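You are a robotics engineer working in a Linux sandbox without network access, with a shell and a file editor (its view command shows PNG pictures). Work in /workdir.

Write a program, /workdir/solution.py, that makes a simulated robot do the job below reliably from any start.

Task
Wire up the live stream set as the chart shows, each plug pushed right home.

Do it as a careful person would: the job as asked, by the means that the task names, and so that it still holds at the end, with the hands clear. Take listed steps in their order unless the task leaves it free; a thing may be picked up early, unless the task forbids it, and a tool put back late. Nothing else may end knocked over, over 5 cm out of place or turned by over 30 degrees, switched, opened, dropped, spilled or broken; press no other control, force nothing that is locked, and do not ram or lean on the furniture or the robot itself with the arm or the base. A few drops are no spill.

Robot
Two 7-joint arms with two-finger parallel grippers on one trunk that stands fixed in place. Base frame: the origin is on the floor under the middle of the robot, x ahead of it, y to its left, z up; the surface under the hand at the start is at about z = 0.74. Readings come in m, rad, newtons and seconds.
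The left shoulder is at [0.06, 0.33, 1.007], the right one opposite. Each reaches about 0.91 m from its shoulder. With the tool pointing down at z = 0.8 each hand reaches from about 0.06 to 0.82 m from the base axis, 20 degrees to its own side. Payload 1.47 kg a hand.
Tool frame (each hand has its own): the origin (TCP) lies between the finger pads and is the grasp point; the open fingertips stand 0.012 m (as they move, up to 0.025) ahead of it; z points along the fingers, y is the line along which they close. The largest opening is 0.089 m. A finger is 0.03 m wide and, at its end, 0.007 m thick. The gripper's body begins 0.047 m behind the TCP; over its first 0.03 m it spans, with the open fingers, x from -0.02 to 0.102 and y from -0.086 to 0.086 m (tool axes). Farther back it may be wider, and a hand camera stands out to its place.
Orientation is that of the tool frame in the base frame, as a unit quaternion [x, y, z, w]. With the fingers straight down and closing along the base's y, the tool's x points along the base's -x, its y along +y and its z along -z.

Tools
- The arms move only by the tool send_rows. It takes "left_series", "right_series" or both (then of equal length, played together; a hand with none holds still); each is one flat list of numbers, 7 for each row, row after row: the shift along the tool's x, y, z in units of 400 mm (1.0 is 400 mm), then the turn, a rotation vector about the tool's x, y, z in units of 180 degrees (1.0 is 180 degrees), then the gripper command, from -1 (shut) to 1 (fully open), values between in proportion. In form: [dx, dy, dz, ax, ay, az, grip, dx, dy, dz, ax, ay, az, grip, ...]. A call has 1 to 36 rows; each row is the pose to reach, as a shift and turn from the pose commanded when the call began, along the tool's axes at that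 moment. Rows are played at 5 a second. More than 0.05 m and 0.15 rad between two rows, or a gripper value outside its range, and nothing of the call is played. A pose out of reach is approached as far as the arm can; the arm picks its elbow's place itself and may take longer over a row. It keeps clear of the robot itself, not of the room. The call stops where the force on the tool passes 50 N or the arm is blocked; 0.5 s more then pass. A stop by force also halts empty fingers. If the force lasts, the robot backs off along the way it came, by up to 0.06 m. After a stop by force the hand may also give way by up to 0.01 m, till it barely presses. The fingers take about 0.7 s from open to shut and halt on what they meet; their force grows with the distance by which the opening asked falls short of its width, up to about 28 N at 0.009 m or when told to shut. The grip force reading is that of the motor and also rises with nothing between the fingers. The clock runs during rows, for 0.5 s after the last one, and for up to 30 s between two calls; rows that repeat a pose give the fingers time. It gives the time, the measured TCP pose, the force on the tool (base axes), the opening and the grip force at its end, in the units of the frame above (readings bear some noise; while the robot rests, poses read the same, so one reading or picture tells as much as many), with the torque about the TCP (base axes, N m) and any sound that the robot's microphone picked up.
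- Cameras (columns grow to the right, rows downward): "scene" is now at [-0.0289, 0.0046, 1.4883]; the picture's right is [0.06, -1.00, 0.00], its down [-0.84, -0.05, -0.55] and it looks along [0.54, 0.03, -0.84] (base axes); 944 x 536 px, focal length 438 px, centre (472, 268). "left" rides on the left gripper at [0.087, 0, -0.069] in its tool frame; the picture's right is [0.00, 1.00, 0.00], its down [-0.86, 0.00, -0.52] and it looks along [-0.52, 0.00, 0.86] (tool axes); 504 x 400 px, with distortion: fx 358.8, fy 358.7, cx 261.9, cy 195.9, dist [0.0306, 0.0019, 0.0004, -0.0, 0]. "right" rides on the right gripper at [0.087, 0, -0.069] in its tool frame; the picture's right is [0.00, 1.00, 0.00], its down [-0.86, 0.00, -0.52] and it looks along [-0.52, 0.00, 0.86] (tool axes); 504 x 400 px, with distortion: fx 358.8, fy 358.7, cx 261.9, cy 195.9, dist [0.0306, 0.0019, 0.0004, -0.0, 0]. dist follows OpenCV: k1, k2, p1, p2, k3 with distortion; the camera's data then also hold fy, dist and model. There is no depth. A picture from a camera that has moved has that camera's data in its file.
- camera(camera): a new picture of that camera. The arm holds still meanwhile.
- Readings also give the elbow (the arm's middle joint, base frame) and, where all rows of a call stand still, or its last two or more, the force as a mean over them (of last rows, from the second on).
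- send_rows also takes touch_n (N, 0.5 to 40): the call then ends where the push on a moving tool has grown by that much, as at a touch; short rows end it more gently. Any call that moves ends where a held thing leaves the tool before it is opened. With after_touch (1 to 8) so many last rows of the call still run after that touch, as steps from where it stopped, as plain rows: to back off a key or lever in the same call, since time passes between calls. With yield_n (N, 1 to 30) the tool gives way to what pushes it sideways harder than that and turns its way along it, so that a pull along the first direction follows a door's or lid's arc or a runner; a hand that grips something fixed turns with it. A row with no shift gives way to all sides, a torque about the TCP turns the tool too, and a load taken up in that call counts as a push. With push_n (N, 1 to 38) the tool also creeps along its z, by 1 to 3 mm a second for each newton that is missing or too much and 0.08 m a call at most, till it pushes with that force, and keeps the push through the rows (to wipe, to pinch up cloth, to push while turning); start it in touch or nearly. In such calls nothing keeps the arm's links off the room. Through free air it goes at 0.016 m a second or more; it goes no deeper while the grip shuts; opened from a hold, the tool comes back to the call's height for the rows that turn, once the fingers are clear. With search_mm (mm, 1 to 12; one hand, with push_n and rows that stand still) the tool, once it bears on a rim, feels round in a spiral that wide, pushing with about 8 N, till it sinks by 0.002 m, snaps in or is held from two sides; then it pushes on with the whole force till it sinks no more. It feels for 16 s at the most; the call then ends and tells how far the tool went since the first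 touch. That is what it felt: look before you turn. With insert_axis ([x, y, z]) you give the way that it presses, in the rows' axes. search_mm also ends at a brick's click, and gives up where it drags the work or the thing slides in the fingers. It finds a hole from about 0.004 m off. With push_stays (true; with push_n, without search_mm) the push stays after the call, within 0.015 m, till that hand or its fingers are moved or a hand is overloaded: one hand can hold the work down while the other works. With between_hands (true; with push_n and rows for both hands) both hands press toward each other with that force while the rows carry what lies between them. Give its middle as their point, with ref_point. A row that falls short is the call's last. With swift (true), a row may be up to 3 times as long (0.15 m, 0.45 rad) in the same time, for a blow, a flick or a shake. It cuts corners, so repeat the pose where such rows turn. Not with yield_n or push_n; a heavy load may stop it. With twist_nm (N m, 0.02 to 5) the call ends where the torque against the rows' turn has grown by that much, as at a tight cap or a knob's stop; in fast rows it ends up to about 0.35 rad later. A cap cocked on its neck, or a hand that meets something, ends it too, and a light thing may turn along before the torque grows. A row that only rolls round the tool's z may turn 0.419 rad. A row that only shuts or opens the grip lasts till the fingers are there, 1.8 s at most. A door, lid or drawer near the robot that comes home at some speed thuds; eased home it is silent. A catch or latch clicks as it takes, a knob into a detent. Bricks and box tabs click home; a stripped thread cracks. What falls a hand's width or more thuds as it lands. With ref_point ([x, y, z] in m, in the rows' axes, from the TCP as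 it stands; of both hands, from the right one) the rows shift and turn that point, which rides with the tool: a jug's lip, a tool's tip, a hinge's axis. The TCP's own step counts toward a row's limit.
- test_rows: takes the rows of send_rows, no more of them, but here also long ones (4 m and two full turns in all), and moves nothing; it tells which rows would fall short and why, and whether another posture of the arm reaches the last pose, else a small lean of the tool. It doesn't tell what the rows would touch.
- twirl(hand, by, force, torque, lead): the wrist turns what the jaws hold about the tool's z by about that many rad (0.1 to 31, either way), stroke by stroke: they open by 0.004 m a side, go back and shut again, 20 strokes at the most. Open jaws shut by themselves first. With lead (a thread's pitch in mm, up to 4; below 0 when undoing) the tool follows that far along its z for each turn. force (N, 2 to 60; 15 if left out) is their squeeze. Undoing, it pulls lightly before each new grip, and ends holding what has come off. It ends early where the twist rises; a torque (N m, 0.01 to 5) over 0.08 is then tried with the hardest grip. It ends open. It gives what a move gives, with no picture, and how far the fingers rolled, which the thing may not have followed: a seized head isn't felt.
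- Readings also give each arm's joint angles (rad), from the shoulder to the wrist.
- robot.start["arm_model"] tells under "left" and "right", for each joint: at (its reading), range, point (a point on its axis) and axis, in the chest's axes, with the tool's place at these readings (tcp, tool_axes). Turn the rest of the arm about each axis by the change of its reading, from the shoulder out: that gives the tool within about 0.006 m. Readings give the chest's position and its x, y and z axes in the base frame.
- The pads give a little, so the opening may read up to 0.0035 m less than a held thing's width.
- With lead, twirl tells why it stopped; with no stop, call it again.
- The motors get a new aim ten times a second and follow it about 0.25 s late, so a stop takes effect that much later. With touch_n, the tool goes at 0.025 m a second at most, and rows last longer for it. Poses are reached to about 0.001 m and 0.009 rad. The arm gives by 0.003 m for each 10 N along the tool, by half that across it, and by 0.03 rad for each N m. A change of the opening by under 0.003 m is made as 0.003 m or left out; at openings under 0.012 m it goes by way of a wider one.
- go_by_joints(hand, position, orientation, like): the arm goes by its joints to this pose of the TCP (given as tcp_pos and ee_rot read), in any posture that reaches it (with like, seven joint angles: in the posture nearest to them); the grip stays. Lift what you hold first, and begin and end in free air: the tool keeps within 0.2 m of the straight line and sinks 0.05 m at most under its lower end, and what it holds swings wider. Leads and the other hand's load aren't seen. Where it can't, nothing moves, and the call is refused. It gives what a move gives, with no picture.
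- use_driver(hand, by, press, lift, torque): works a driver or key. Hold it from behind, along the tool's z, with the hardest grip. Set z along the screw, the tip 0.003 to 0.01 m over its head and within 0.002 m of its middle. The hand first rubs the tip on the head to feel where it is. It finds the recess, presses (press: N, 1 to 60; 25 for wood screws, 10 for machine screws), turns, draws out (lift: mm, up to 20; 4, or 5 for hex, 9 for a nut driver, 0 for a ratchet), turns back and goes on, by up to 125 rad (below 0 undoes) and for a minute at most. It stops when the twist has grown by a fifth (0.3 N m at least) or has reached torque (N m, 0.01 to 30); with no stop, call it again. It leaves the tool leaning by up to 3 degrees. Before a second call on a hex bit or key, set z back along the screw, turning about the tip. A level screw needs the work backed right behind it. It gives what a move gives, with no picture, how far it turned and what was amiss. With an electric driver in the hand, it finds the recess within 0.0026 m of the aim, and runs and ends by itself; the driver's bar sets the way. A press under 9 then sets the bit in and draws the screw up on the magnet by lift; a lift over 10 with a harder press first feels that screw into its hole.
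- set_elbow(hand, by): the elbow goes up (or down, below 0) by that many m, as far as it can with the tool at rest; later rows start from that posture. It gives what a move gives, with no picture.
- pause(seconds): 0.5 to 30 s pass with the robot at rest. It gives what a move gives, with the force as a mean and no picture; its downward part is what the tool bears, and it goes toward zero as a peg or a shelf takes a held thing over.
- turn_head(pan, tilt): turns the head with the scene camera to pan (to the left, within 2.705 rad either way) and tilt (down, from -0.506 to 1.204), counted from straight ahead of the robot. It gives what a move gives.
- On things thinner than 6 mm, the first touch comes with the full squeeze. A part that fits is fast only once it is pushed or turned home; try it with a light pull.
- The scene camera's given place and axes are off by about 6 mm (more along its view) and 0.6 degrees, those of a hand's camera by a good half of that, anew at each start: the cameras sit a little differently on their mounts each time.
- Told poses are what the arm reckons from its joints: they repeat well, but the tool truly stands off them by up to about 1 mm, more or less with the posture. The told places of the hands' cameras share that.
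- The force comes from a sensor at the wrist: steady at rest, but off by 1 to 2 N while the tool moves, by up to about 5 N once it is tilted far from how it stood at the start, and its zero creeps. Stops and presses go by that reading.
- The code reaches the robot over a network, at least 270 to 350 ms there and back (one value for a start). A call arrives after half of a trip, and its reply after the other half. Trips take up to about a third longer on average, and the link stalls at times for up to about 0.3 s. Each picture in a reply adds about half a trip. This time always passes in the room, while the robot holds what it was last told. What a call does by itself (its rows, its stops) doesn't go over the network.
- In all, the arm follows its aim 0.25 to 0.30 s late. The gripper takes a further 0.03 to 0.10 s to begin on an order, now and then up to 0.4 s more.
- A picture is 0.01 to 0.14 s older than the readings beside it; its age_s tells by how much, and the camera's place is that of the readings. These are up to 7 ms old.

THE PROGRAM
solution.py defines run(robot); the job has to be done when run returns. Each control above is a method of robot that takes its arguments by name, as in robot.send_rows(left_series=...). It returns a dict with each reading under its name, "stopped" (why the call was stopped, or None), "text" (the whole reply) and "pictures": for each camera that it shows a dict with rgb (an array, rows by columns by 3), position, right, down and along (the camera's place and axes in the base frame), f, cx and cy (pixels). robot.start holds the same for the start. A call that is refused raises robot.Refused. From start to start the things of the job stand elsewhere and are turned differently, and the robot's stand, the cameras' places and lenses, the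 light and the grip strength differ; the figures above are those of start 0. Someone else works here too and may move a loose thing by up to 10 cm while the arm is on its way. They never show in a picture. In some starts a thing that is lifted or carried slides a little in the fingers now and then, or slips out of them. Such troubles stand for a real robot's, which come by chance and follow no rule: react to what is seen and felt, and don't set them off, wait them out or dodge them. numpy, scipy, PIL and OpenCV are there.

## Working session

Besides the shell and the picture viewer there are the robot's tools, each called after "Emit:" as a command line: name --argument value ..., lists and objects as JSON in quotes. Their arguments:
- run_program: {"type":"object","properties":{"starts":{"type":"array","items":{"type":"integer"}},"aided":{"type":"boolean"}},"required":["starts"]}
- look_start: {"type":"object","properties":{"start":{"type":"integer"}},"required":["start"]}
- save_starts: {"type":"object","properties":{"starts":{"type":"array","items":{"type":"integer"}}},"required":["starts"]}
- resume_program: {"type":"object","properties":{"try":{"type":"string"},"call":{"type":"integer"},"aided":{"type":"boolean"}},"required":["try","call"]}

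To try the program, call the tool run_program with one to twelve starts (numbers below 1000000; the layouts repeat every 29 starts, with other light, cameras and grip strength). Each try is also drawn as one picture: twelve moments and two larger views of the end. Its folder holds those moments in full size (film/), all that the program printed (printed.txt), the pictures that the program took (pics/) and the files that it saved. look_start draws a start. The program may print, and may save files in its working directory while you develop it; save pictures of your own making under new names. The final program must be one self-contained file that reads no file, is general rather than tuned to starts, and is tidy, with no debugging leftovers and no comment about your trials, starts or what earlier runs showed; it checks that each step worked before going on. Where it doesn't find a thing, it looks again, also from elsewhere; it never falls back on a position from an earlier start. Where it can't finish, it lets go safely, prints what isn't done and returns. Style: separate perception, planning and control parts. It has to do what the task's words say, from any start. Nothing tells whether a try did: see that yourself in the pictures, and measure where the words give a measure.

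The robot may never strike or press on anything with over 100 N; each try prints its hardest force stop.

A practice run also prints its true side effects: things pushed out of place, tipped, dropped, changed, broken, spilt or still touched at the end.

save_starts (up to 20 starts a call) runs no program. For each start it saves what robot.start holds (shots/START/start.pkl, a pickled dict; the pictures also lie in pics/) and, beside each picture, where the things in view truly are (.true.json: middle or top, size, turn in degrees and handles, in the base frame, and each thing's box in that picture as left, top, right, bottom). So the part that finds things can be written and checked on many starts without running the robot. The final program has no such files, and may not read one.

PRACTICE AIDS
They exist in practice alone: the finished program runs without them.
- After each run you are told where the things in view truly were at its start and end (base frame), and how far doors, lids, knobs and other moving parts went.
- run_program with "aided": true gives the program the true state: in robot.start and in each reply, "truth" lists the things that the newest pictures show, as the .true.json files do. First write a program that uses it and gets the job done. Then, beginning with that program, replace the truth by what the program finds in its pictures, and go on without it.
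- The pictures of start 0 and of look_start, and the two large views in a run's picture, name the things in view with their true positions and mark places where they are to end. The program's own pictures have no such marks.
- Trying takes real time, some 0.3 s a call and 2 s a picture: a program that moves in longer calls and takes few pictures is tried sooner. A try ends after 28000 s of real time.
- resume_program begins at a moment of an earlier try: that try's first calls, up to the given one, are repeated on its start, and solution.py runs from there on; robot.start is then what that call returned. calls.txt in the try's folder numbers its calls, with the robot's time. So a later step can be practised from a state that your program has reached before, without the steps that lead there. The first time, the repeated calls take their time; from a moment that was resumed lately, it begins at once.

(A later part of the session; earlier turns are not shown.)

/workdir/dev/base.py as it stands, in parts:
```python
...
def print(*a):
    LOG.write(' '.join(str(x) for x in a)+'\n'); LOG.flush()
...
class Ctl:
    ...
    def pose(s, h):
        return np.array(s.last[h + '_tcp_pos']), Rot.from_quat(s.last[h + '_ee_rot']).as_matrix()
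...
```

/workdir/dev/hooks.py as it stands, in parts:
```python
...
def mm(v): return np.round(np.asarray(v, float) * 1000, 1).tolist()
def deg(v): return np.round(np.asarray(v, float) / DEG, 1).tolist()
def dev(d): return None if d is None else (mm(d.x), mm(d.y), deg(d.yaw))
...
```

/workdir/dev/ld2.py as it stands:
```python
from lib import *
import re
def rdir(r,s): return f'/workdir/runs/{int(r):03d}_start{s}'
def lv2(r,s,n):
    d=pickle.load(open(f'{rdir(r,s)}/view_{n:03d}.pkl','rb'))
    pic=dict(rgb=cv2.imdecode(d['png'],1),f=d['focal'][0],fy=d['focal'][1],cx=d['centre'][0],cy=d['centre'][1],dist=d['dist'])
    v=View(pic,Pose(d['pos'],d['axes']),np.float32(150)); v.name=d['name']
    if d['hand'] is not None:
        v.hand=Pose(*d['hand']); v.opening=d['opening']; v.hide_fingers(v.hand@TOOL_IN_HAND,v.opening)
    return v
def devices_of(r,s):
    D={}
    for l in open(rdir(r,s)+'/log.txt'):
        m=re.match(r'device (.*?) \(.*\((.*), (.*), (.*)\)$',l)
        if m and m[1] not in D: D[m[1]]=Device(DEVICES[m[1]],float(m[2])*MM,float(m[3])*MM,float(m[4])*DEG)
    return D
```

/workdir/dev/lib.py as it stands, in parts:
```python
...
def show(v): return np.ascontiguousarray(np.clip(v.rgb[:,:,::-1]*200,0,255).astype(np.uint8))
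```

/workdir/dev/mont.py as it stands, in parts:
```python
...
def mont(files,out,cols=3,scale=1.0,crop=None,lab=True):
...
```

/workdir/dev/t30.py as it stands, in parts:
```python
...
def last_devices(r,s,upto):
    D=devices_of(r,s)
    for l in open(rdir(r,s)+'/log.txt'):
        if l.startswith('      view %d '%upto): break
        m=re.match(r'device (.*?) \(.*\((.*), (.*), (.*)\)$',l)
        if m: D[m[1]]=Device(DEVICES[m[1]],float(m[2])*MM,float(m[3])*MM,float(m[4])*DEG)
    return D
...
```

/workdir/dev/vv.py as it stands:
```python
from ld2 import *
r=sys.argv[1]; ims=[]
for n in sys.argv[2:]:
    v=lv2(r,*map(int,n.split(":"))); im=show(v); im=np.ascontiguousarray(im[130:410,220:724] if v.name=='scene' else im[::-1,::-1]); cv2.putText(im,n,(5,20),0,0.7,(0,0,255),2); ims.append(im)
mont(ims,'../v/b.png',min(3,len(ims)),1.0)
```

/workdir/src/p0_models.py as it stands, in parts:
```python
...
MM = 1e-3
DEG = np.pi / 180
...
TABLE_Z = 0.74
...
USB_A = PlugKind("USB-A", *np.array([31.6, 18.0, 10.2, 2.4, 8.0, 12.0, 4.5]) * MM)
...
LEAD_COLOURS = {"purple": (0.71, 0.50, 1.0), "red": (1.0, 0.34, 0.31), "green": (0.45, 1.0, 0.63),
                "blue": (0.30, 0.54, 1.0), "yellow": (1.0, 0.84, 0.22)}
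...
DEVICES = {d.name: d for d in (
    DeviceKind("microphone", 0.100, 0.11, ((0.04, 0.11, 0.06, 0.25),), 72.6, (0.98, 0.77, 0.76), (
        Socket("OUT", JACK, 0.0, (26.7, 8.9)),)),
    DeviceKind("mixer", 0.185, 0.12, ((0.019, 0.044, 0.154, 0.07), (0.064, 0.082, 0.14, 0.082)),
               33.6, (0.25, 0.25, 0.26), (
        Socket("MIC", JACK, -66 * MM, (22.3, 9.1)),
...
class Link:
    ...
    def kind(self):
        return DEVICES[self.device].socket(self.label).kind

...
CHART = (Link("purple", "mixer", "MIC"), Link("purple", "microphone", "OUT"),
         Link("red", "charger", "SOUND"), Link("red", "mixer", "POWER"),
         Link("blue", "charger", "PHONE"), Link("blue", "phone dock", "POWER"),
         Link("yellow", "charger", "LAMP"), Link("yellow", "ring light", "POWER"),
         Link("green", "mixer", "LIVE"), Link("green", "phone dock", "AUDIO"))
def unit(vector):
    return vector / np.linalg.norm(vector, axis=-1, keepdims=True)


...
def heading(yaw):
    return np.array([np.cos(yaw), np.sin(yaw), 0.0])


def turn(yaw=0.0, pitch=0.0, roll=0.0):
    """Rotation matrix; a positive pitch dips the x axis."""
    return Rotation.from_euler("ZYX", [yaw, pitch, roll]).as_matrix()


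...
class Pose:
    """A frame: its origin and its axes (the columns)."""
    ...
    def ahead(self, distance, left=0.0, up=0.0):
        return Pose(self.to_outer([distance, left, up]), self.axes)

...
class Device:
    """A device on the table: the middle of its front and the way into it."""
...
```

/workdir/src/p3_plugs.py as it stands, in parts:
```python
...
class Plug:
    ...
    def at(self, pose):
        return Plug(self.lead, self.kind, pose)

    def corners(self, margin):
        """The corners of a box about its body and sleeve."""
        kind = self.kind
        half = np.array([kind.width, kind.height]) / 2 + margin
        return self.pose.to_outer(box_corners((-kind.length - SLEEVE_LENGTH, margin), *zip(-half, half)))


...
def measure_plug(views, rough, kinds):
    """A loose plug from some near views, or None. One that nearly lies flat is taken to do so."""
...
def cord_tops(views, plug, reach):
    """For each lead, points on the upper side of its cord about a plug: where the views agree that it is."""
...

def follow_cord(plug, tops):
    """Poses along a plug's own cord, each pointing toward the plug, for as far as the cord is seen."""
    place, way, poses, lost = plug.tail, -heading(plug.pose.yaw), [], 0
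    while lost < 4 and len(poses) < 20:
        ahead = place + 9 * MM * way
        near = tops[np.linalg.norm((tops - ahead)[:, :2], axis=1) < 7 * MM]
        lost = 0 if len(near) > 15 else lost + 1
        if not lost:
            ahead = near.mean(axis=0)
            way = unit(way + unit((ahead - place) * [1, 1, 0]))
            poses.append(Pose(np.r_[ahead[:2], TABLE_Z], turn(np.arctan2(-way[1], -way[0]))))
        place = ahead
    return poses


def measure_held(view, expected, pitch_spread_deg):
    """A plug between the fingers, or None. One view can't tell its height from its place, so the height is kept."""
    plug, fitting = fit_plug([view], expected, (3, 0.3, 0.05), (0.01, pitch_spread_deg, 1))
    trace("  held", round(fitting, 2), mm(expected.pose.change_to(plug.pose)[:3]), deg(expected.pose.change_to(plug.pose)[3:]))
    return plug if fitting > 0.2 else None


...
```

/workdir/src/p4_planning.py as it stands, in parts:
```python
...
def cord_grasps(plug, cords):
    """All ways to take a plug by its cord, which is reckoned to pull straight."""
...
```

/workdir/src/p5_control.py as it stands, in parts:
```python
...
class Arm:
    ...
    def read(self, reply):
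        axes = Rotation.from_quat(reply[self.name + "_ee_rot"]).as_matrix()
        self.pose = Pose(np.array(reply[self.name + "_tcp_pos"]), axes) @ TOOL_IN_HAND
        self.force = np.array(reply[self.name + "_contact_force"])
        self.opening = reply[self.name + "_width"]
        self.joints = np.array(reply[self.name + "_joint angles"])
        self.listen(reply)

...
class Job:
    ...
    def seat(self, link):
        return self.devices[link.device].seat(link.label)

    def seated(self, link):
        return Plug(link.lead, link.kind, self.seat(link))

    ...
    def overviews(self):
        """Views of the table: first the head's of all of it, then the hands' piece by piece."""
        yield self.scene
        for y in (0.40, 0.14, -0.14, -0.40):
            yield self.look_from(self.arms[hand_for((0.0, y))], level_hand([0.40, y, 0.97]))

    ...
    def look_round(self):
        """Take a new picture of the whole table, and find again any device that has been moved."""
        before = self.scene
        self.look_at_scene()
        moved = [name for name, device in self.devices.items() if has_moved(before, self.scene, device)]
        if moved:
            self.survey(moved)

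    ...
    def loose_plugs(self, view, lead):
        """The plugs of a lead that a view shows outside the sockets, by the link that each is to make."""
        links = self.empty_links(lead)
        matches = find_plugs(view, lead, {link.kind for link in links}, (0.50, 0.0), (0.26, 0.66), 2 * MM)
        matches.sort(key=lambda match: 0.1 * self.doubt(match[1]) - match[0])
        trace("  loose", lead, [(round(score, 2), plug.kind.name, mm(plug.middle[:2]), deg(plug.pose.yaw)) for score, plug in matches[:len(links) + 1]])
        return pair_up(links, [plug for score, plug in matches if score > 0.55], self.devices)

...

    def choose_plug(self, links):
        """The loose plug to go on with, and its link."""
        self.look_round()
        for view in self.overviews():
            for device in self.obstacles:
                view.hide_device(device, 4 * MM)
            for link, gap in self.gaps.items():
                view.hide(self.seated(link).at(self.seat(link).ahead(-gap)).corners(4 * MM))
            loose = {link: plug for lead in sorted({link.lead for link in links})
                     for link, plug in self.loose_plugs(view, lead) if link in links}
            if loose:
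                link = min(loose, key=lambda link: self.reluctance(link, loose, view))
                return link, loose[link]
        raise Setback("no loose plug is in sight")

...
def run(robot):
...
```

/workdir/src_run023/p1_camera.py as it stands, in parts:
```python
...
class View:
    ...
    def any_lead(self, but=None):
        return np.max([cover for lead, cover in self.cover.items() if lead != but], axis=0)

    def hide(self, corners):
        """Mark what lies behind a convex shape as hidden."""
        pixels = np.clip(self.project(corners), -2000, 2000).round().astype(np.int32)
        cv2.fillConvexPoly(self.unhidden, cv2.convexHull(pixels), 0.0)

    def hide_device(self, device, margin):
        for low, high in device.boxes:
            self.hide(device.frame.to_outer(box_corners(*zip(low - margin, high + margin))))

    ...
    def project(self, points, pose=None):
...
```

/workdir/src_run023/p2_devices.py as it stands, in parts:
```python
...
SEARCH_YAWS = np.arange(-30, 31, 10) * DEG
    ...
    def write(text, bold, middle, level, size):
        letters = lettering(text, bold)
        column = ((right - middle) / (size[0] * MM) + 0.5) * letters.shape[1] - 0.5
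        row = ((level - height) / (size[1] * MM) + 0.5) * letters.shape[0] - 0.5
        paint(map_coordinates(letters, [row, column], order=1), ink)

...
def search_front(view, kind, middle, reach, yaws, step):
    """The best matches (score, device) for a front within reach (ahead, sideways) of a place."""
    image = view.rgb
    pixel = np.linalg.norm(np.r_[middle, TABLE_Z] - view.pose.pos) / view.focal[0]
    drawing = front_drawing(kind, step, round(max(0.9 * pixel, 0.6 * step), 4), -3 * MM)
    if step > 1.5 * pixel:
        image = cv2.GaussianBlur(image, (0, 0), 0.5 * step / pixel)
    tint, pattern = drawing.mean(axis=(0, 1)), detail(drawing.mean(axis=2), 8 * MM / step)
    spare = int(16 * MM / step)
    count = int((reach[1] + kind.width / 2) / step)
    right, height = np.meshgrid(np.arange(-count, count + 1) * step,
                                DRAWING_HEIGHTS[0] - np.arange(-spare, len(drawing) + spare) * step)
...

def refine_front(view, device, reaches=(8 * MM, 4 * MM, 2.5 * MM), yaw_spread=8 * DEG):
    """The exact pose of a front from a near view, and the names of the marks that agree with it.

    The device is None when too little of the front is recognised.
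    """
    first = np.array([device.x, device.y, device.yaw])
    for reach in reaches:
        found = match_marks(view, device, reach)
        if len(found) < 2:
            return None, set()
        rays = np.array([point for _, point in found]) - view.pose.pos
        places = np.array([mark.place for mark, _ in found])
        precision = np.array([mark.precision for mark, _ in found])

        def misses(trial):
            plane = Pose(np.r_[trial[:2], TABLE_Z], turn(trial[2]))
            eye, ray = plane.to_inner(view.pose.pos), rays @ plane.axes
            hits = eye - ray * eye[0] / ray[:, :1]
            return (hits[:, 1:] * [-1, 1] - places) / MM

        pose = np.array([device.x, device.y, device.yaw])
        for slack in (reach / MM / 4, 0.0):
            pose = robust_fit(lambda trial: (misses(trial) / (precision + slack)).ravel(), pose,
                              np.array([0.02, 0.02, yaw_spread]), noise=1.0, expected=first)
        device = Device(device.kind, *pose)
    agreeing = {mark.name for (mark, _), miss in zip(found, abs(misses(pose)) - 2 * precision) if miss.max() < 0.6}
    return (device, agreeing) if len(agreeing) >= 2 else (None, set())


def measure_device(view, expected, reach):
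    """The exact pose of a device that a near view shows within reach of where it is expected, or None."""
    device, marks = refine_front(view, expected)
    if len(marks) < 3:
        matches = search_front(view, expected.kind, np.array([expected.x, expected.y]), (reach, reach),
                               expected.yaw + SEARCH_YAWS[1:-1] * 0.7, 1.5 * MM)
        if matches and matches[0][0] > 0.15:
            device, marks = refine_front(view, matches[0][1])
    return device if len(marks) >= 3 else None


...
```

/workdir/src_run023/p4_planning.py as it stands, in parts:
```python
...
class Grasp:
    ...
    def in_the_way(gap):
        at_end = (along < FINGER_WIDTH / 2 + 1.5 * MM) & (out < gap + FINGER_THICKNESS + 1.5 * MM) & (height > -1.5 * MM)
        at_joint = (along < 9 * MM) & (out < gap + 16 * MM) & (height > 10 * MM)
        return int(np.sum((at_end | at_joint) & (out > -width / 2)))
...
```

View /workdir/v/b.png

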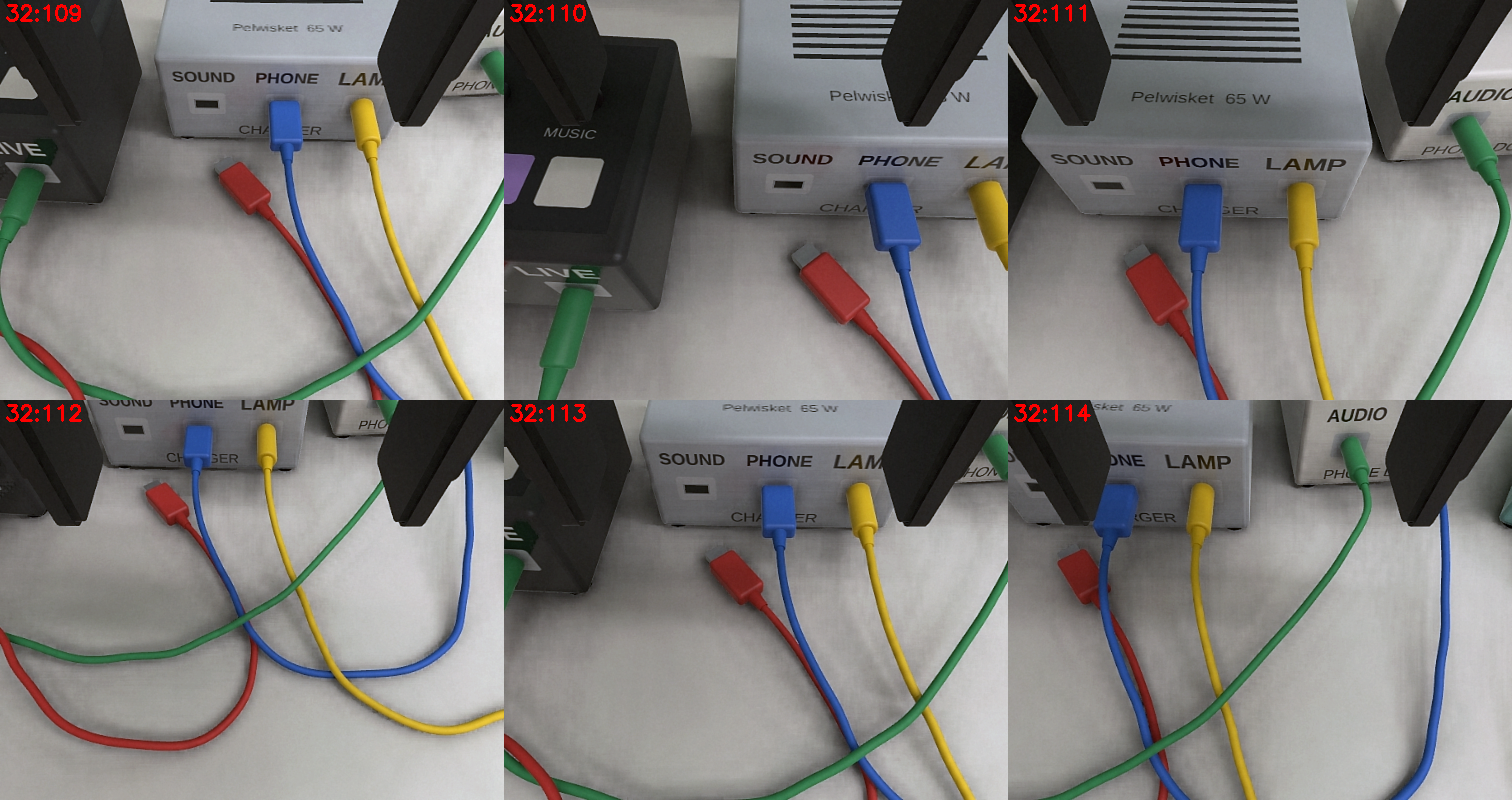

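```bash
cd /workdir/dev; cat > t31.py <<'EOF'
from t30 import *
r,s=23,32
V=[lv2(r,s,n) for n in range(109,115)]
rough=Plug('red',USB_A,Pose(np.array([.598,-.048,.745]),turn(33*DEG)).ahead(USB_A.length/2))
plug=measure_plug(V[:3],rough,{USB_A})
cords=cord_tops(V,plug,0.2)
im=np.full((900,900,3),255,np.uint8)
def px(p): return np.c_[(0.12-p[:,1])*2500,(0.72-p[:,0])*2500].astype(int)
for l,P in cords.items():
    c=np.array(LEAD_COLOURS[l])[::-1]*255
    for q,z in zip(px(P),P[:,2]): cv2.circle(im,tuple(map(int,q)),1,tuple(map(float,c*(1-(z-TABLE_Z)/0.06))),-1)
for g in cord_grasps(plug,cords):
    print(g.free,round(g.cost,1),mm(g.pose.pos),deg(g.pose.yaw))
    cv2.circle(im,tuple(map(int,px(g.pose.pos[None])[0])),3,(0,0,0),-1)
cv2.imwrite('../v/a.png',im)
EOF
python3 t31.py
```

```text
  measure USB-A 0.65 [0.0, 0.0, 0.0] [-3.1, 1.0, -0.3]
False inf [558.4, -76.5, 765.5] 33.9
False inf [550.4, -80.6, 765.5] 30.6
False inf [542.8, -84.2, 765.5] 27.9
False inf [535.5, -88.4, 765.5] 29.2
False inf [529.0, -94.7, 765.5] 31.2
False inf [520.6, -98.7, 765.5] 28.6
False inf [512.3, -100.3, 765.5] 25.2
False inf [505.4, -103.8, 765.5] 26.0
False inf [487.1, -109.2, 765.5] 17.0
False inf [478.9, -108.9, 765.5] 7.4
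False inf [470.4, -105.9, 765.5] -0.7
False 28.5 [461.9, -105.3, 765.5] -7.8
False 31.3 [454.6, -101.7, 765.5] -17.1
False 31.2 [448.2, -96.8, 765.5] -27.2
False 37.6 [442.2, -90.7, 765.5] -36.6
False 41.9 [437.8, -84.1, 765.5] -46.5
False 41.7 [435.2, -76.7, 765.5] -58.4
False 37.6 [434.0, -68.7, 765.5] -70.0
True 34.5 [434.4, -60.4, 765.5] -81.3
```

View /workdir/v/a.png

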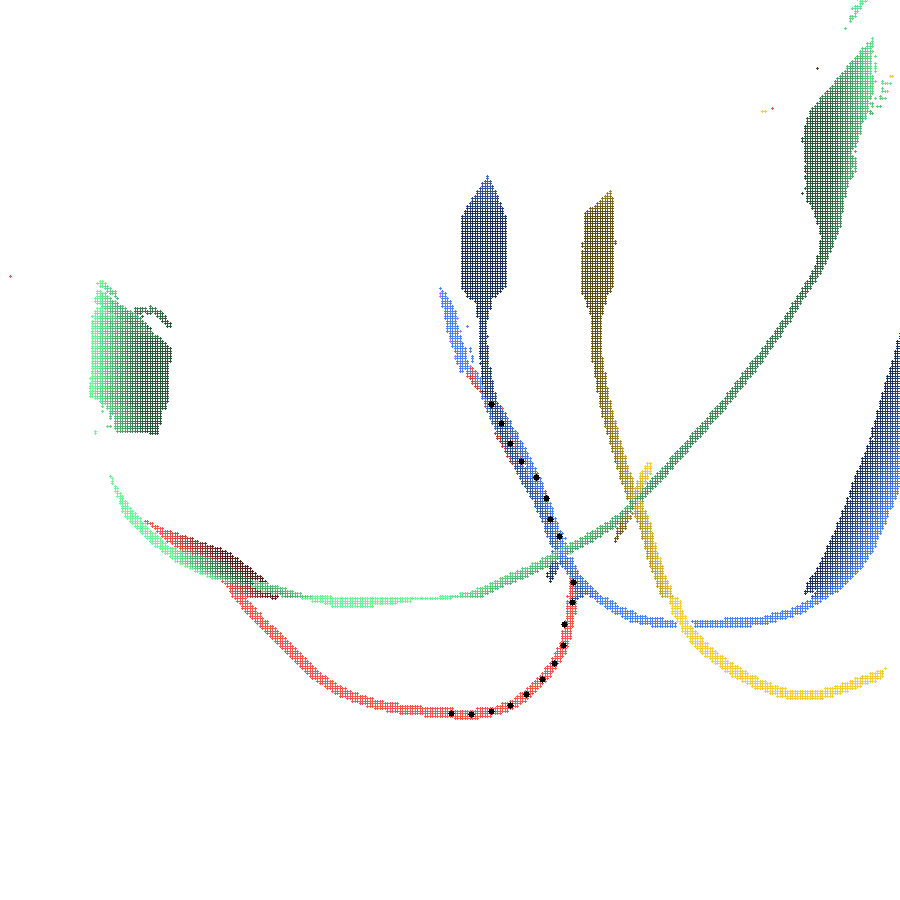

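```bash
cd /workdir; python3 - <<'EOF'
import re
p='src/p3_plugs.py'; s=open(p).read()
old=s[s.index('def follow_cord'):s.index('def measure_held')]
new='''def follow_cord(plug, tops):
    """Poses along a plug's own cord, each pointing toward the plug, for as far as the cord is seen."""
    place, way, lost = plug.tail, -heading(plug.pose.yaw), 0
    seen = [place]
    while lost < 4 and len(seen) < 22:
        ahead = place + 9 * MM * way
        near = tops[np.linalg.norm((tops - ahead)[:, :2], axis=1) < 7 * MM]
        lost = 0 if len(near) > 15 else lost + 1
        if not lost:
            ahead = near.mean(axis=0)
            way = unit(way + unit((ahead - place) * [1, 1, 0]))
            seen.append(ahead)
        place = ahead
    return [Pose(np.r_[here[:2], TABLE_Z], turn(np.arctan2(*(nearer - farther)[1::-1])))
            for nearer, here, farther in zip(seen, seen[1:], seen[2:])]


'''
s=s.replace(old,new); open(p,'w').write(s)
EOF
cd dev; python3 t31.py; python3 t30.py; grep -n -v '^      \.' ../runs/023_start32/log.txt | grep -v 'test \|changed\|rank\|creep' | sed -n '/view 150/,/view 162/p' | cut -c1-220 | head -60; python3 vv.py 23 32:155 32:156 32:157
```

```text
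  measure USB-A 0.65 [0.0, 0.0, 0.0] [-3.1, 1.0, -0.3]
False inf [558.4, -76.5, 765.5] 29.5
False inf [550.4, -80.6, 765.5] 26.2
False inf [542.8, -84.2, 765.5] 27.8
False inf [535.5, -88.4, 765.5] 31.9
False inf [529.0, -94.7, 765.5] 29.5
False inf [520.5, -98.8, 765.5] 24.1
False inf [512.3, -100.3, 765.5] 24.3
False inf [505.4, -103.8, 765.5] 19.4
False inf [487.1, -109.2, 765.5] 10.9
False inf [478.9, -108.9, 765.5] -5.6
False inf [470.7, -106.0, 765.5] -11.9
True 25.0 [461.9, -105.3, 765.5] -20.4
True 26.3 [454.6, -101.7, 765.5] -31.8
True 27.7 [448.2, -96.8, 765.5] -41.8
True 29.1 [442.2, -90.7, 765.5] -50.9
True 30.4 [437.8, -84.1, 765.5] -63.3
True 31.7 [435.2, -76.7, 765.5] -76.1
True 33.1 [434.0, -68.7, 765.5] -87.2
True 34.5 [434.4, -60.4, 765.5] -93.7
  measure USB-A 0.65 [0.0, 0.0, 0.0] [-3.1, 1.0, -0.3]
cords 0.05895352363586426
[[567.1, -71.7], [559.0, -76.3], [551.6, -80.4], [545.3, -84.7]]
t 0.11493682861328125
t 0.11495590209960938
cords 1.4458186626434326
[[566.6, -71.5], [558.4, -76.5], [550.4, -80.6], [542.8, -84.2], [535.5, -88.4], [528.2, -93.2], [519.9, -97.3], [512.3, -100.3], [505.4, -103.8], [487.1, -109.2], [478.9, -108.9], [470.3, -107.6], [461.9, -105.3], [454.6, -101.7], [448.2, -96.8], [442.2, -90.7], [437.8, -84.1], [435.2, -76.7], [434.0, -68.7], [434.4, -60.4]]
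t 1.5579826831817627
True 25.0 [461.9, -105.3, 765.5] -20.4 [165.7, 0.0, -19.9] 20 [547.6, -23.6, 745.1]
True 26.3 [454.6, -101.7, 765.5] -31.8 [173.8, 0.0, -19.9] 13 [547.6, -23.6, 745.1]
True 27.7 [448.2, -96.8, 765.5] -41.8 [181.9, 0.0, -19.9] 5 [567.6, -24.3, 745.1]
True 29.0 [461.9, -105.3, 765.5] 159.6 [-165.7, 0.0, -19.9] 20 [547.6, -23.6, 745.1]
True 29.1 [442.2, -90.7, 765.5] -50.9 [190.5, 0.0, -19.9] 1 [587.6, -24.9, 745.1]
True 30.3 [454.6, -101.7, 765.5] 148.2 [-173.8, 0.0, -19.9] 13 [547.6, -23.6, 745.1]
t 1.7269682884216309
927:      view 150 scene
933:  loose red [(0.64, 'USB-A', [600.0, 12.0], 0.9)]
935:NEXT red lead to charger SOUND
937:      view 151 right
939:      view 152 right
941:      view 153 right
942:  measure USB-A 0.31 [-2.2, -2.3, 3.0] [57.0, 2.6, -4.8]
943:  examined USB-A [592.1, 10.0, 748.1] -0.4 rough off [7.9, 2.0, -3.0]
946:  grasp red lead to charger SOUND right LOOSE cost 7.0 open 28.0 angles [-0.4, 4.4, 0.0] hold [44.0, 0.0, -18.5] place [549.8, -24.3, 745.1]
950:  width 10.9 z 0.2
955:SETBACK ['red lead to charger SOUND'] the plug had to be laid out first
959:      view 154 scene
965:  loose red [(0.63, 'USB-A', [572.0, -8.0], -10.7)]
967:NEXT red lead to charger SOUND
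969:      view 155 right
971:      view 156 right
973:      view 157 right
974:  measure USB-A 0.18 [-2.4, 0.7, 5.6] [34.5, 12.3, -4.6]
975:SETBACK ['red lead to charger SOUND'] the views of the plug don't agree
977:      view 158 scene
983:  loose red [(0.63, 'USB-A', [572.0, -8.0], -10.5)]
985:NEXT red lead to charger SOUND
987:      view 159 right
989:      view 160 right
991:      view 161 right
992:  measure USB-A 0.15 [-4.1, 0.9, 4.9] [-4.0, 3.4, -0.8]
993:SETBACK ['red lead to charger SOUND'] the views of the plug don't agree
995:      view 162 scene
```

View /workdir/v/b.png

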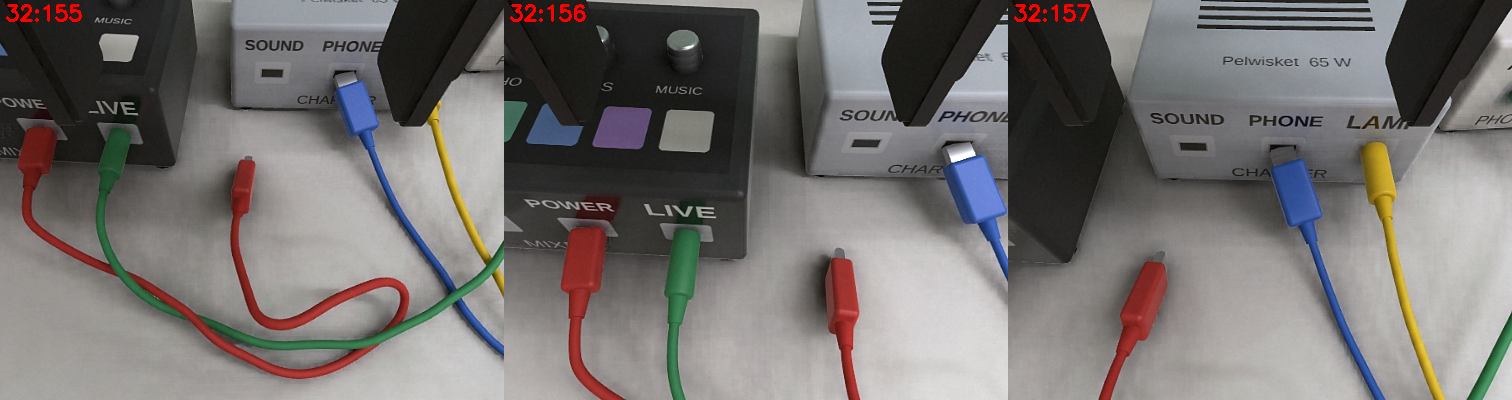

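```bash
cd /workdir; python3 - <<'EOF'
p='src/p1_camera.py'; s=open(p).read()
s=s.replace('''    def hide(self, corners):
        """Mark what lies behind a convex shape as hidden."""
        pixels = np.clip(self.project(corners), -2000, 2000).round().astype(np.int32)
        cv2.fillConvexPoly(self.unhidden, cv2.convexHull(pixels), 0.0)
''','''    def hide(self, corners, hidden=True):
        """Mark what lies behind a convex shape as hidden, or as not hidden after all."""
        pixels = np.clip(self.project(corners), -2000, 2000).round().astype(np.int32)
        cv2.fillConvexPoly(self.unhidden, cv2.convexHull(pixels), float(not hidden))
''')
open(p,'w').write(s)
p='src/p5_control.py'; s=open(p).read()
s=s.replace('''    def choose_plug(self, links):
        """The loose plug to go on with, and its link."""
        self.look_round()
        for view in self.overviews():
            for device in self.obstacles:
                view.hide_device(device, 4 * MM)
            for link, gap in self.gaps.items():
                view.hide(self.seated(link).at(self.seat(link).ahead(-gap)).corners(4 * MM))
''','''    def hide_known(self, view):
        """Hide the devices and the plugs in them, but not the empty sockets, from which a plug may hang."""
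        for device in self.obstacles:
            view.hide_device(device, 4 * MM)
        for link in set(CHART) - set(self.gaps):
            view.hide(self.seated(link).corners(0.012), hidden=False)
        for link, gap in self.gaps.items():
            view.hide(self.seated(link).at(self.seat(link).ahead(-gap)).corners(4 * MM))

    def choose_plug(self, links):
        """The loose plug to go on with, and its link."""
        self.look_round()
        for view in self.overviews():
            self.hide_known(view)
''')
open(p,'w').write(s)
EOF
cd dev; cat > t32.py <<'EOF'
from t30 import *
class J(Job):
    def __init__(s,D,gaps): s.devices=D; s.gaps={l:0.0 for l in gaps}; s.doubts=[]
def test(r,s,n,gaps,leads):
    v=lv2(r,s,n); j=J(last_devices(r,s,n),gaps); j.hide_known(v)
    for lead in leads: print([(str(l),mm(p.middle)) for l,p in j.loose_plugs(v,lead)])
    im=show(v); im=(im*(0.5+0.5*v.unhidden[...,None])).astype(np.uint8); return cv2.resize(im[130:410,220:724],None,fx=1.5,fy=1.5)
a=test(23,32,154,[l for i,l in enumerate(CHART) if i not in (2,4)],['blue','red'])
print(lv2(24,57,45).name)
import subprocess
print(subprocess.run("grep -v '^      [.t]' ../runs/024_start57/log.txt | grep -B30 -A6 'view 45 ' | cut -c1-200",shell=True,capture_output=True,text=True).stdout)
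b=test(24,57,45,[],['yellow'])
mont([a,b],'../v/b.png',2,1.0)
EOF
python3 t32.py
```

```text
  loose blue [(0.66, 'USB-A', [634.0, -80.0], 10.8)]
[('blue lead to charger PHONE', [634.0, -80.0, 745.1])]
  loose red [(0.63, 'USB-A', [572.0, -8.0], -10.7)]
[('red lead to charger SOUND', [572.0, -8.0, 745.1])]
scene
  changed phone dock 0.03
  changed ring light 0.0
  loose yellow [(0.83, 'barrel', [482.0, -280.0], 1.1), (0.82, 'barrel', [490.0, -386.0], 2.7), (0.51, 'barrel', [354.0, -396.0], -10.4)]
  rank yellow lead to charger LAMP buried 0.00 hemmed 0.17 fence 0.0
NEXT yellow lead to charger LAMP
      view 37 right
      view 38 right
      view 39 right
  measure barrel 0.7 [-0.1, -0.0, 0.3] [0.0, 0.7, -0.0]
  examined barrel [481.0, -279.2, 746.5] 4.2 rough off [1.0, -0.8, -0.0]
  grasp yellow lead to charger LAMP right firm cost 6.5 open 34.8 angles [24.2, -15.0, -0.0] hold [25.1, -0.0, -30.6] place None
  width 12.5 z 0.3
      view 40 right
  held 0.38 [1.3, -1.1, -0.0] [0.0, 0.1, -2.5]
      view 41 right
  sight (715.0, -65.3, 4.6) (714.2, -65.8, 4.0)
  held 0.48 [0.6, -0.2, -0.0] [0.0, -2.0, -0.8]
      view 42 right
  held 0.55 [-0.2, -0.5, -0.0] [0.0, -1.0, -1.0]
  touch [0.0, 0.0] depth 8.9 at [-0.6, 0.4, -0.1]
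      view 43 right
  creep 0.92 0.27
  gap fit 0.06 [-4.1, -1.9, -0.0] [-0.0, -1.5, -0.1]
  watch creep [0.9, 0.5] (715.1, -65.4, 4.0) felt -3.0 seen None snap False
  DOWN
      view 44 right
  creep 0.93 0.27
  gap fit 0.0 [8.6, 0.0, 0.0] [0.0, 0.0, 0.0]
  watch creep [0.8, 0.4] (715.1, -65.4, 4.0) felt -8.6 seen None snap False
      swung right [299.6, -500.2, 980.2] [-0.2, 0.0, -0.3] [-0.052 -0.716 -0.461  2.552 -0.314  1.264 -2.318]
      view 45 scene
  changed microphone 0.0
  changed mixer 0.0
  changed charger 0.01
  changed phone dock 0.0
  changed ring light 0.0
  loose green [(0.84, 'mini jack', [538.0, -118.0], -29.7), (0.83, 'mini jack', [620.0, -76.0], -41.4)]

  loose yellow [(0.77, 'barrel', [506.0, -392.0], -86.9), (0.66, 'barrel', [720.0, -118.0], -0.1), (0.48, 'barrel', [686.0, -118.0], 170.0)]
[('yellow lead to ring light POWER', [506.0, -392.0, 746.5]), ('yellow lead to charger LAMP', [720.0, -118.0, 746.5])]
```

View /workdir/v/b.png

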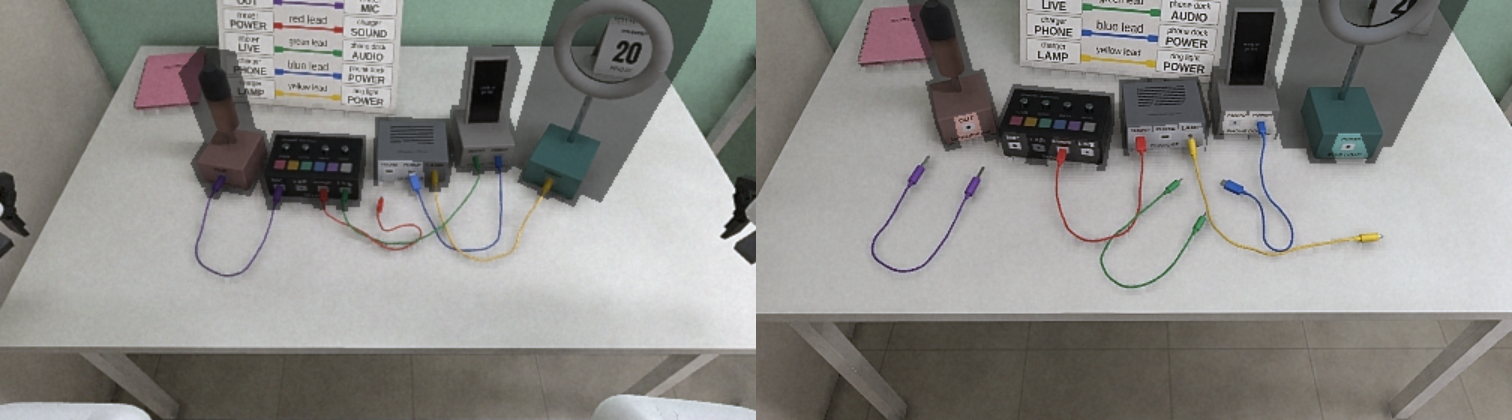

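```bash
cd /workdir/dev; grep -v '^      [.t]' ../runs/023_start63/log.txt | sed -n '/view 116 /,/view 126 /p' | cut -c1-200; cat > t33.py <<'EOF'
from t30 import *
r,s=23,63
log=open(rdir(r,s)+'/log.txt').read()
for n in range(118,124):
    v=lv2(r,s,n)
    m=re.search(r'view %d .*\ninspect .*? \((.*?), (.*?), (.*?)\)'%n,log)
    if not m: continue
    e=Device(DEVICES['charger'],float(m[1])*MM,float(m[2])*MM,float(m[3])*DEG)
    print(n,dev(e))
    for reaches in ((8,4,2.5),(12,6,3,2.5),(16,8,4,2.5)):
        d,marks=refine_front(v,e,np.array(reaches)*MM); print('   ',reaches,dev(d),sorted(marks))
    M=search_front(v,e.kind,np.array([e.x,e.y]),(0.03,0.03),e.yaw+SEARCH_YAWS[1:-1]*0.7,1.5*MM)
    print('    search',[(round(a,2),dev(b)) for a,b in M])
EOF
python3 t33.py; python3 vv.py 23 63:118 63:119 63:120 63:121 63:122 63:123
```

```text
      view 116 left
inspect red lead to mixer POWER (719.5, 180.9, 12.2) (719.9, 180.9, 12.2)
  gap fit 0.68 [-1.2, 0.2, -0.0] [-0.2, 1.2, -5.8]
      view 117 left
inspect green lead to mixer LIVE (719.9, 180.9, 12.2) (720.1, 180.8, 12.4)
  gap fit 0.71 [-1.8, -0.3, -0.0] [-0.0, 2.7, -0.2]
      view 118 left
inspect red lead to charger SOUND (727.6, -6.7, -17.8) None
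      view 119 left
inspect red lead to charger SOUND (727.6, -6.7, -17.8) None
      view 120 left
inspect red lead to charger SOUND (727.6, -6.7, -17.8) None
SETBACK ['red lead to charger SOUND'] the socket can't be seen
      view 121 right
inspect blue lead to charger PHONE (727.6, -6.7, -17.8) None
      view 122 right
inspect blue lead to charger PHONE (727.6, -6.7, -17.8) None
      view 123 right
inspect blue lead to charger PHONE (727.6, -6.7, -17.8) (722.6, -14.1, -16.0)
  gap fit 0.65 [0.4, 0.0, -0.0] [0.3, 0.1, 1.2]
      view 124 right
inspect yellow lead to charger LAMP (722.6, -14.1, -16.0) (722.3, -14.7, -16.3)
  gap fit 0.74 [-0.5, 0.3, -0.0] [0.0, 2.9, -1.1]
      view 125 right
inspect green lead to phone dock AUDIO (692.1, -188.0, -1.3) (692.4, -187.5, -0.6)
  gap fit 0.71 [-0.3, -0.3, -0.0] [0.0, 1.8, -0.2]
      view 126 right
118 (727.6, -6.7, -17.8)
    (8, 4, 2.5) None []
    (12, 6, 3, 2.5) (723.8, -14.5, -16.1) ['label LAMP', 'label PHONE', 'label SOUND', 'name -1']
    (16, 8, 4, 2.5) (723.8, -14.5, -16.1) ['label LAMP', 'label PHONE', 'label SOUND', 'name -1']
    search [(0.1, (769.2, 6.9, -10.8)), (0.08, (745.8, -51.8, -31.8)), (0.06, (726.1, -10.4, -17.8))]
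119 (727.6, -6.7, -17.8)
    (8, 4, 2.5) None []
    (12, 6, 3, 2.5) (723.4, -14.0, -16.2) ['label PHONE', 'label SOUND', 'name -1']
    (16, 8, 4, 2.5) (723.4, -14.0, -16.2) ['label PHONE', 'label SOUND', 'name -1']
    search [(0.06, (774.0, 8.6, -24.8)), (0.02, (691.1, 21.4, -3.8)), (-0.07, (733.7, 20.4, -10.8))]
120 (727.6, -6.7, -17.8)
    (8, 4, 2.5) None []
    (12, 6, 3, 2.5) (723.6, -14.7, -16.2) ['label LAMP', 'label PHONE', 'label SOUND', 'name -1', 'name 1']
    (16, 8, 4, 2.5) (723.6, -14.7, -16.2) ['label LAMP', 'label PHONE', 'label SOUND', 'name -1', 'name 1']
    search [(0.12, (724.5, -15.0, -17.8)), (0.11, (757.3, -47.7, -17.8)), (0.09, (772.5, -2.2, -31.8))]
121 (727.6, -6.7, -17.8)
    (8, 4, 2.5) None []
    (12, 6, 3, 2.5) (722.9, -14.5, -16.1) ['label LAMP', 'label PHONE', 'label SOUND', 'name -1', 'name 1']
    (16, 8, 4, 2.5) (722.9, -14.5, -16.1) ['label LAMP', 'label PHONE', 'label SOUND', 'name -1', 'name 1']
    search [(0.09, (764.1, -16.9, -24.8)), (-0.06, (685.0, -31.2, -10.8))]
122 (727.6, -6.7, -17.8)
    (8, 4, 2.5) None []
    (12, 6, 3, 2.5) (723.0, -14.3, -16.1) ['label LAMP', 'label PHONE', 'label SOUND', 'name -1', 'name 1']
    (16, 8, 4, 2.5) (723.0, -14.3, -16.1) ['label LAMP', 'label PHONE', 'label SOUND', 'name -1', 'name 1']
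    search [(0.11, (767.3, -1.1, -17.8)), (0.07, (754.9, -40.7, -3.8)), (-0.01, (685.0, -31.2, -10.8))]
123 (727.6, -6.7, -17.8)
    (8, 4, 2.5) (722.6, -14.1, -16.0) ['label LAMP', 'label PHONE', 'name -1', 'name 1']
    (12, 6, 3, 2.5) (722.6, -14.1, -16.1) ['label LAMP', 'label PHONE', 'name -1', 'name 1']
    (16, 8, 4, 2.5) (722.6, -14.1, -16.2) ['label LAMP', 'label PHONE', 'name -1', 'name 1']
    search [(0.12, (764.8, -20.5, -10.8)), (-0.02, (724.3, -15.4, -17.8)), (-0.07, (681.9, -26.7, -10.8))]
```

View /workdir/v/b.png

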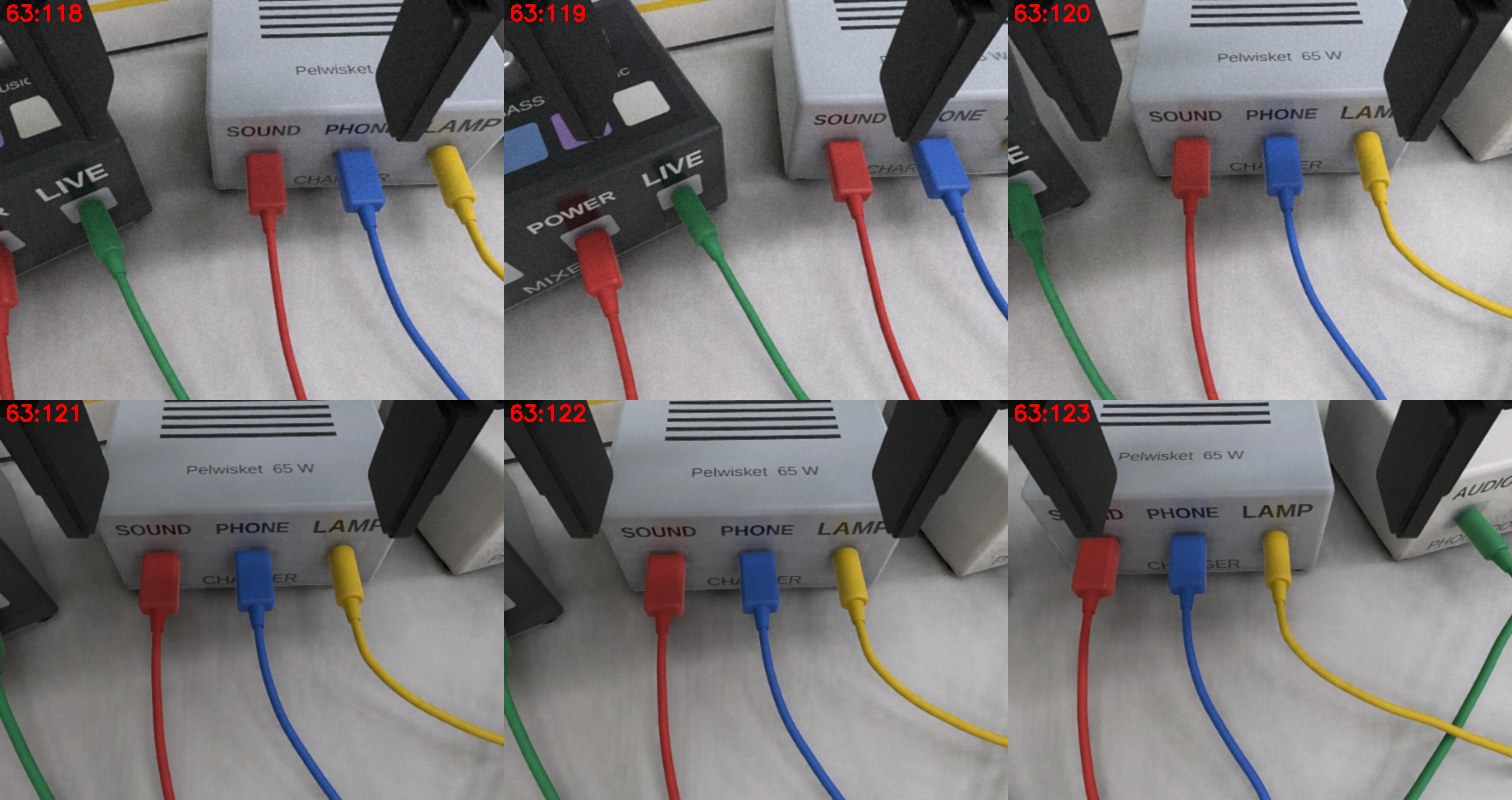

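```bash
cd /workdir; python3 - <<'EOF'
p='src/p2_devices.py'; s=open(p).read()
s=s.replace('''    image = view.rgb
    pixel = np.linalg.norm(np.r_[middle''','''    in_the_way = cv2.dilate(view.any_lead(), np.ones((3, 3))) > 0.45
    image = np.where(in_the_way[..., None], np.float32(kind.colour), view.rgb)
    pixel = np.linalg.norm(np.r_[middle''')
s=s.replace('''    device, marks = refine_front(view, expected)
    if len(marks) < 3:
        matches = search_front(view, expected.kind, np.array([expected.x, expected.y]), (reach, reach),
                               expected.yaw + SEARCH_YAWS[1:-1] * 0.7, 1.5 * MM)
        if matches and matches[0][0] > 0.15:
            device, marks = refine_front(view, matches[0][1])
    return device if len(marks) >= 3 else None
''','''    def guesses():
        yield expected, (8 * MM, 4 * MM, 2.5 * MM)
        yield expected, (16 * MM, 8 * MM, 4 * MM, 2.5 * MM)
        matches = search_front(view, expected.kind, np.array([expected.x, expected.y]), (reach, reach),
                               expected.yaw + SEARCH_YAWS[1:-1] * 0.7, 1.5 * MM)
        yield from ((device, (8 * MM, 4 * MM, 2.5 * MM)) for score, device in matches if score > 0.1)
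    fits = (refine_front(view, guess, reaches) for guess, reaches in guesses())
    return next((device for device, marks in fits if len(marks) >= 3), None)
''')
s=s.replace("def refine_front(view, device, reaches=(8 * MM, 4 * MM, 2.5 * MM), yaw_spread=8 * DEG):","def refine_front(view, device, reaches, yaw_spread=8 * DEG):")
open(p,'w').write(s)
EOF
cd dev; python3 t33.py | grep -v "^    (" ; cat > t34.py <<'EOF'
from t30 import *
import glob
# scene search at the first and the last scene view of each run, against the near measurements
for r,s in [(23,s) for s in (33,59,45,63,32,50,53,54,57,43)]:
    ns=[int(m) for m in re.findall(r'view (\d+) scene',open(rdir(r,s)+'/log.txt').read())]
    for n in (ns[0],ns[-1]):
        v=lv2(r,s,n); D=last_devices(r,s,n) if n!=ns[0] else devices_of(r,s)
        if n!=ns[0]:
            for l in open(rdir(r,s)+'/log.txt'):
                m=re.match(r'inspect .* to (microphone|mixer|charger|phone dock|ring light) .*\(.*\((.*), (.*), (.*)\)$',l)
                if m: D[m[1]]=Device(DEVICES[m[1]],float(m[2])*MM,float(m[3])*MM,float(m[4])*DEG)
        out=[]
        for k in DEVICES.values():
            M=search_front(v,k,np.array([0.64,0.0]),(0.16,0.62),SEARCH_YAWS,2.5*MM); d=D[k.name]
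            good=[a for a,b in M if np.hypot(b.x-d.x,b.y-d.y)<0.035]; bad=[a for a,b in M if np.hypot(b.x-d.x,b.y-d.y)>=0.035]
            out.append('%.2f/%.2f'%(max(good,default=-9),max(bad,default=-9)))
        print(s,n,*out,flush=True)
EOF
python3 t34.py
```

```text
118 (727.6, -6.7, -17.8)
    search [(0.12, (727.8, -1.1, -17.8)), (0.09, (769.5, 8.3, -10.8)), (0.07, (685.7, -22.5, -17.8))]
119 (727.6, -6.7, -17.8)
    search [(0.06, (705.7, 22.1, -24.8)), (0.06, (774.0, 8.6, -24.8))]
120 (727.6, -6.7, -17.8)
    search [(0.14, (716.9, -26.7, -24.8)), (0.1, (757.3, -47.7, -17.8)), (0.09, (772.5, -2.2, -31.8))]
121 (727.6, -6.7, -17.8)
    search [(0.08, (729.5, -13.8, -24.8)), (0.06, (757.8, -42.3, -10.8)), (0.04, (760.5, 19.7, -3.8))]
122 (727.6, -6.7, -17.8)
    search [(0.11, (730.3, -12.6, -24.8)), (0.08, (762.0, 19.6, -3.8)), (0.02, (693.5, -37.5, -3.8))]
123 (727.6, -6.7, -17.8)
    search [(0.11, (764.8, -20.5, -10.8)), (0.05, (716.5, -29.0, -10.8))]
33 1 0.54/0.26 0.74/0.33 0.73/0.40 0.62/0.52 0.70/0.22
33 116 -9.00/0.24 0.42/0.29 0.44/0.34 0.52/0.39 0.46/0.19
59 1 0.17/0.21 0.76/0.32 0.30/0.32 0.59/0.34 0.58/0.20
59 98 0.15/0.14 0.41/0.33 -9.00/0.23 -9.00/0.39 0.25/0.13
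45 1 0.67/0.27 0.48/0.50 0.74/0.40 0.59/0.54 0.67/0.22
45 120 0.20/0.21 0.37/0.30 0.39/0.27 0.38/0.42 0.45/0.22
63 1 0.33/0.23 0.78/0.35 0.58/0.42 0.74/0.51 0.69/0.22
63 113 0.20/0.22 0.45/0.33 0.28/0.29 0.49/0.33 0.36/0.21
32 1 0.59/0.31 0.41/0.38 0.68/0.45 0.68/0.55 0.63/0.25
32 162 0.28/0.23 0.41/0.31 0.63/0.33 0.49/0.49 0.49/0.27
50 1 0.69/0.19 0.82/0.32 0.75/0.33 0.58/0.51 0.64/0.20
50 105 0.22/0.17 0.54/0.33 0.34/0.24 0.37/0.40 0.43/0.22
53 1 0.60/0.24 0.72/0.32 0.59/0.32 0.68/0.50 0.63/0.22
53 125 0.17/0.18 0.46/0.33 0.31/0.22 0.37/0.36 0.33/0.17
54 1 0.47/0.20 0.59/0.35 0.45/0.35 0.63/0.43 0.69/0.23
54 109 0.22/0.20 0.43/0.28 0.27/0.26 0.48/0.33 0.42/0.18
57 1 0.19/0.25 0.52/0.31 0.43/0.42 0.68/0.39 0.44/0.21
57 126 0.22/0.16 0.38/0.29 0.31/0.23 -9.00/0.41 0.28/0.13
43 1 0.16/0.15 0.76/0.36 0.54/0.26 0.48/0.38 0.60/0.20
43 106 0.17/0.16 0.42/0.40 0.36/0.21 -9.00/0.32 0.34/0.22
```

```bash
cd /workdir/dev; sed -i 's/^import glob$/import glob\nif len(sys.argv)>1: View.any_lead=lambda s,but=None: np.zeros(s.grey.shape,np.float32)/' t34.py; python3 t34.py nomask; python3 vv.py 23 59:1 57:1 43:1 59:98 43:106 33:116
```

```text
33 1 0.60/0.25 0.74/0.28 0.73/0.40 0.62/0.52 0.70/0.22
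33 116 0.49/0.23 0.51/0.26 0.50/0.41 0.52/0.41 0.42/0.22
59 1 0.59/0.24 0.78/0.33 0.53/0.38 0.74/0.43 0.70/0.21
59 98 0.33/0.11 0.49/0.34 -9.00/0.33 0.54/0.34 0.28/0.21
45 1 0.67/0.27 0.47/0.50 0.74/0.40 0.59/0.54 0.67/0.22
45 120 0.22/0.21 0.42/0.25 0.48/0.35 0.51/0.44 0.33/0.22
63 1 0.63/0.23 0.78/0.33 0.58/0.42 0.74/0.51 0.69/0.22
63 113 0.38/0.21 0.53/0.32 -9.00/0.37 0.57/0.33 0.36/0.23
32 1 0.59/0.31 0.41/0.38 0.68/0.45 0.68/0.55 0.63/0.25
32 162 0.42/0.23 0.42/0.31 0.63/0.45 0.58/0.48 0.27/0.27
50 1 0.69/0.19 0.82/0.30 0.75/0.33 0.58/0.51 0.64/0.20
50 105 0.41/0.17 0.60/0.29 0.42/0.33 0.45/0.37 0.30/0.23
53 1 0.60/0.23 0.73/0.28 0.67/0.35 0.71/0.55 0.65/0.24
53 125 0.40/0.19 0.54/0.28 0.32/0.29 0.46/0.36 0.34/0.24
54 1 0.62/0.20 0.59/0.35 0.45/0.35 0.63/0.43 0.69/0.23
54 109 0.39/0.19 0.49/0.27 0.29/0.38 0.54/0.33 0.37/0.22
57 1 0.64/0.17 0.55/0.30 0.54/0.41 0.71/0.45 0.60/0.22
57 126 0.40/0.17 0.41/0.24 0.31/0.34 0.46/0.39 0.30/0.21
43 1 0.58/0.21 0.80/0.34 0.69/0.40 0.73/0.50 0.69/0.22
43 106 0.37/0.15 0.53/0.35 0.42/0.36 0.55/0.36 0.34/0.22
```

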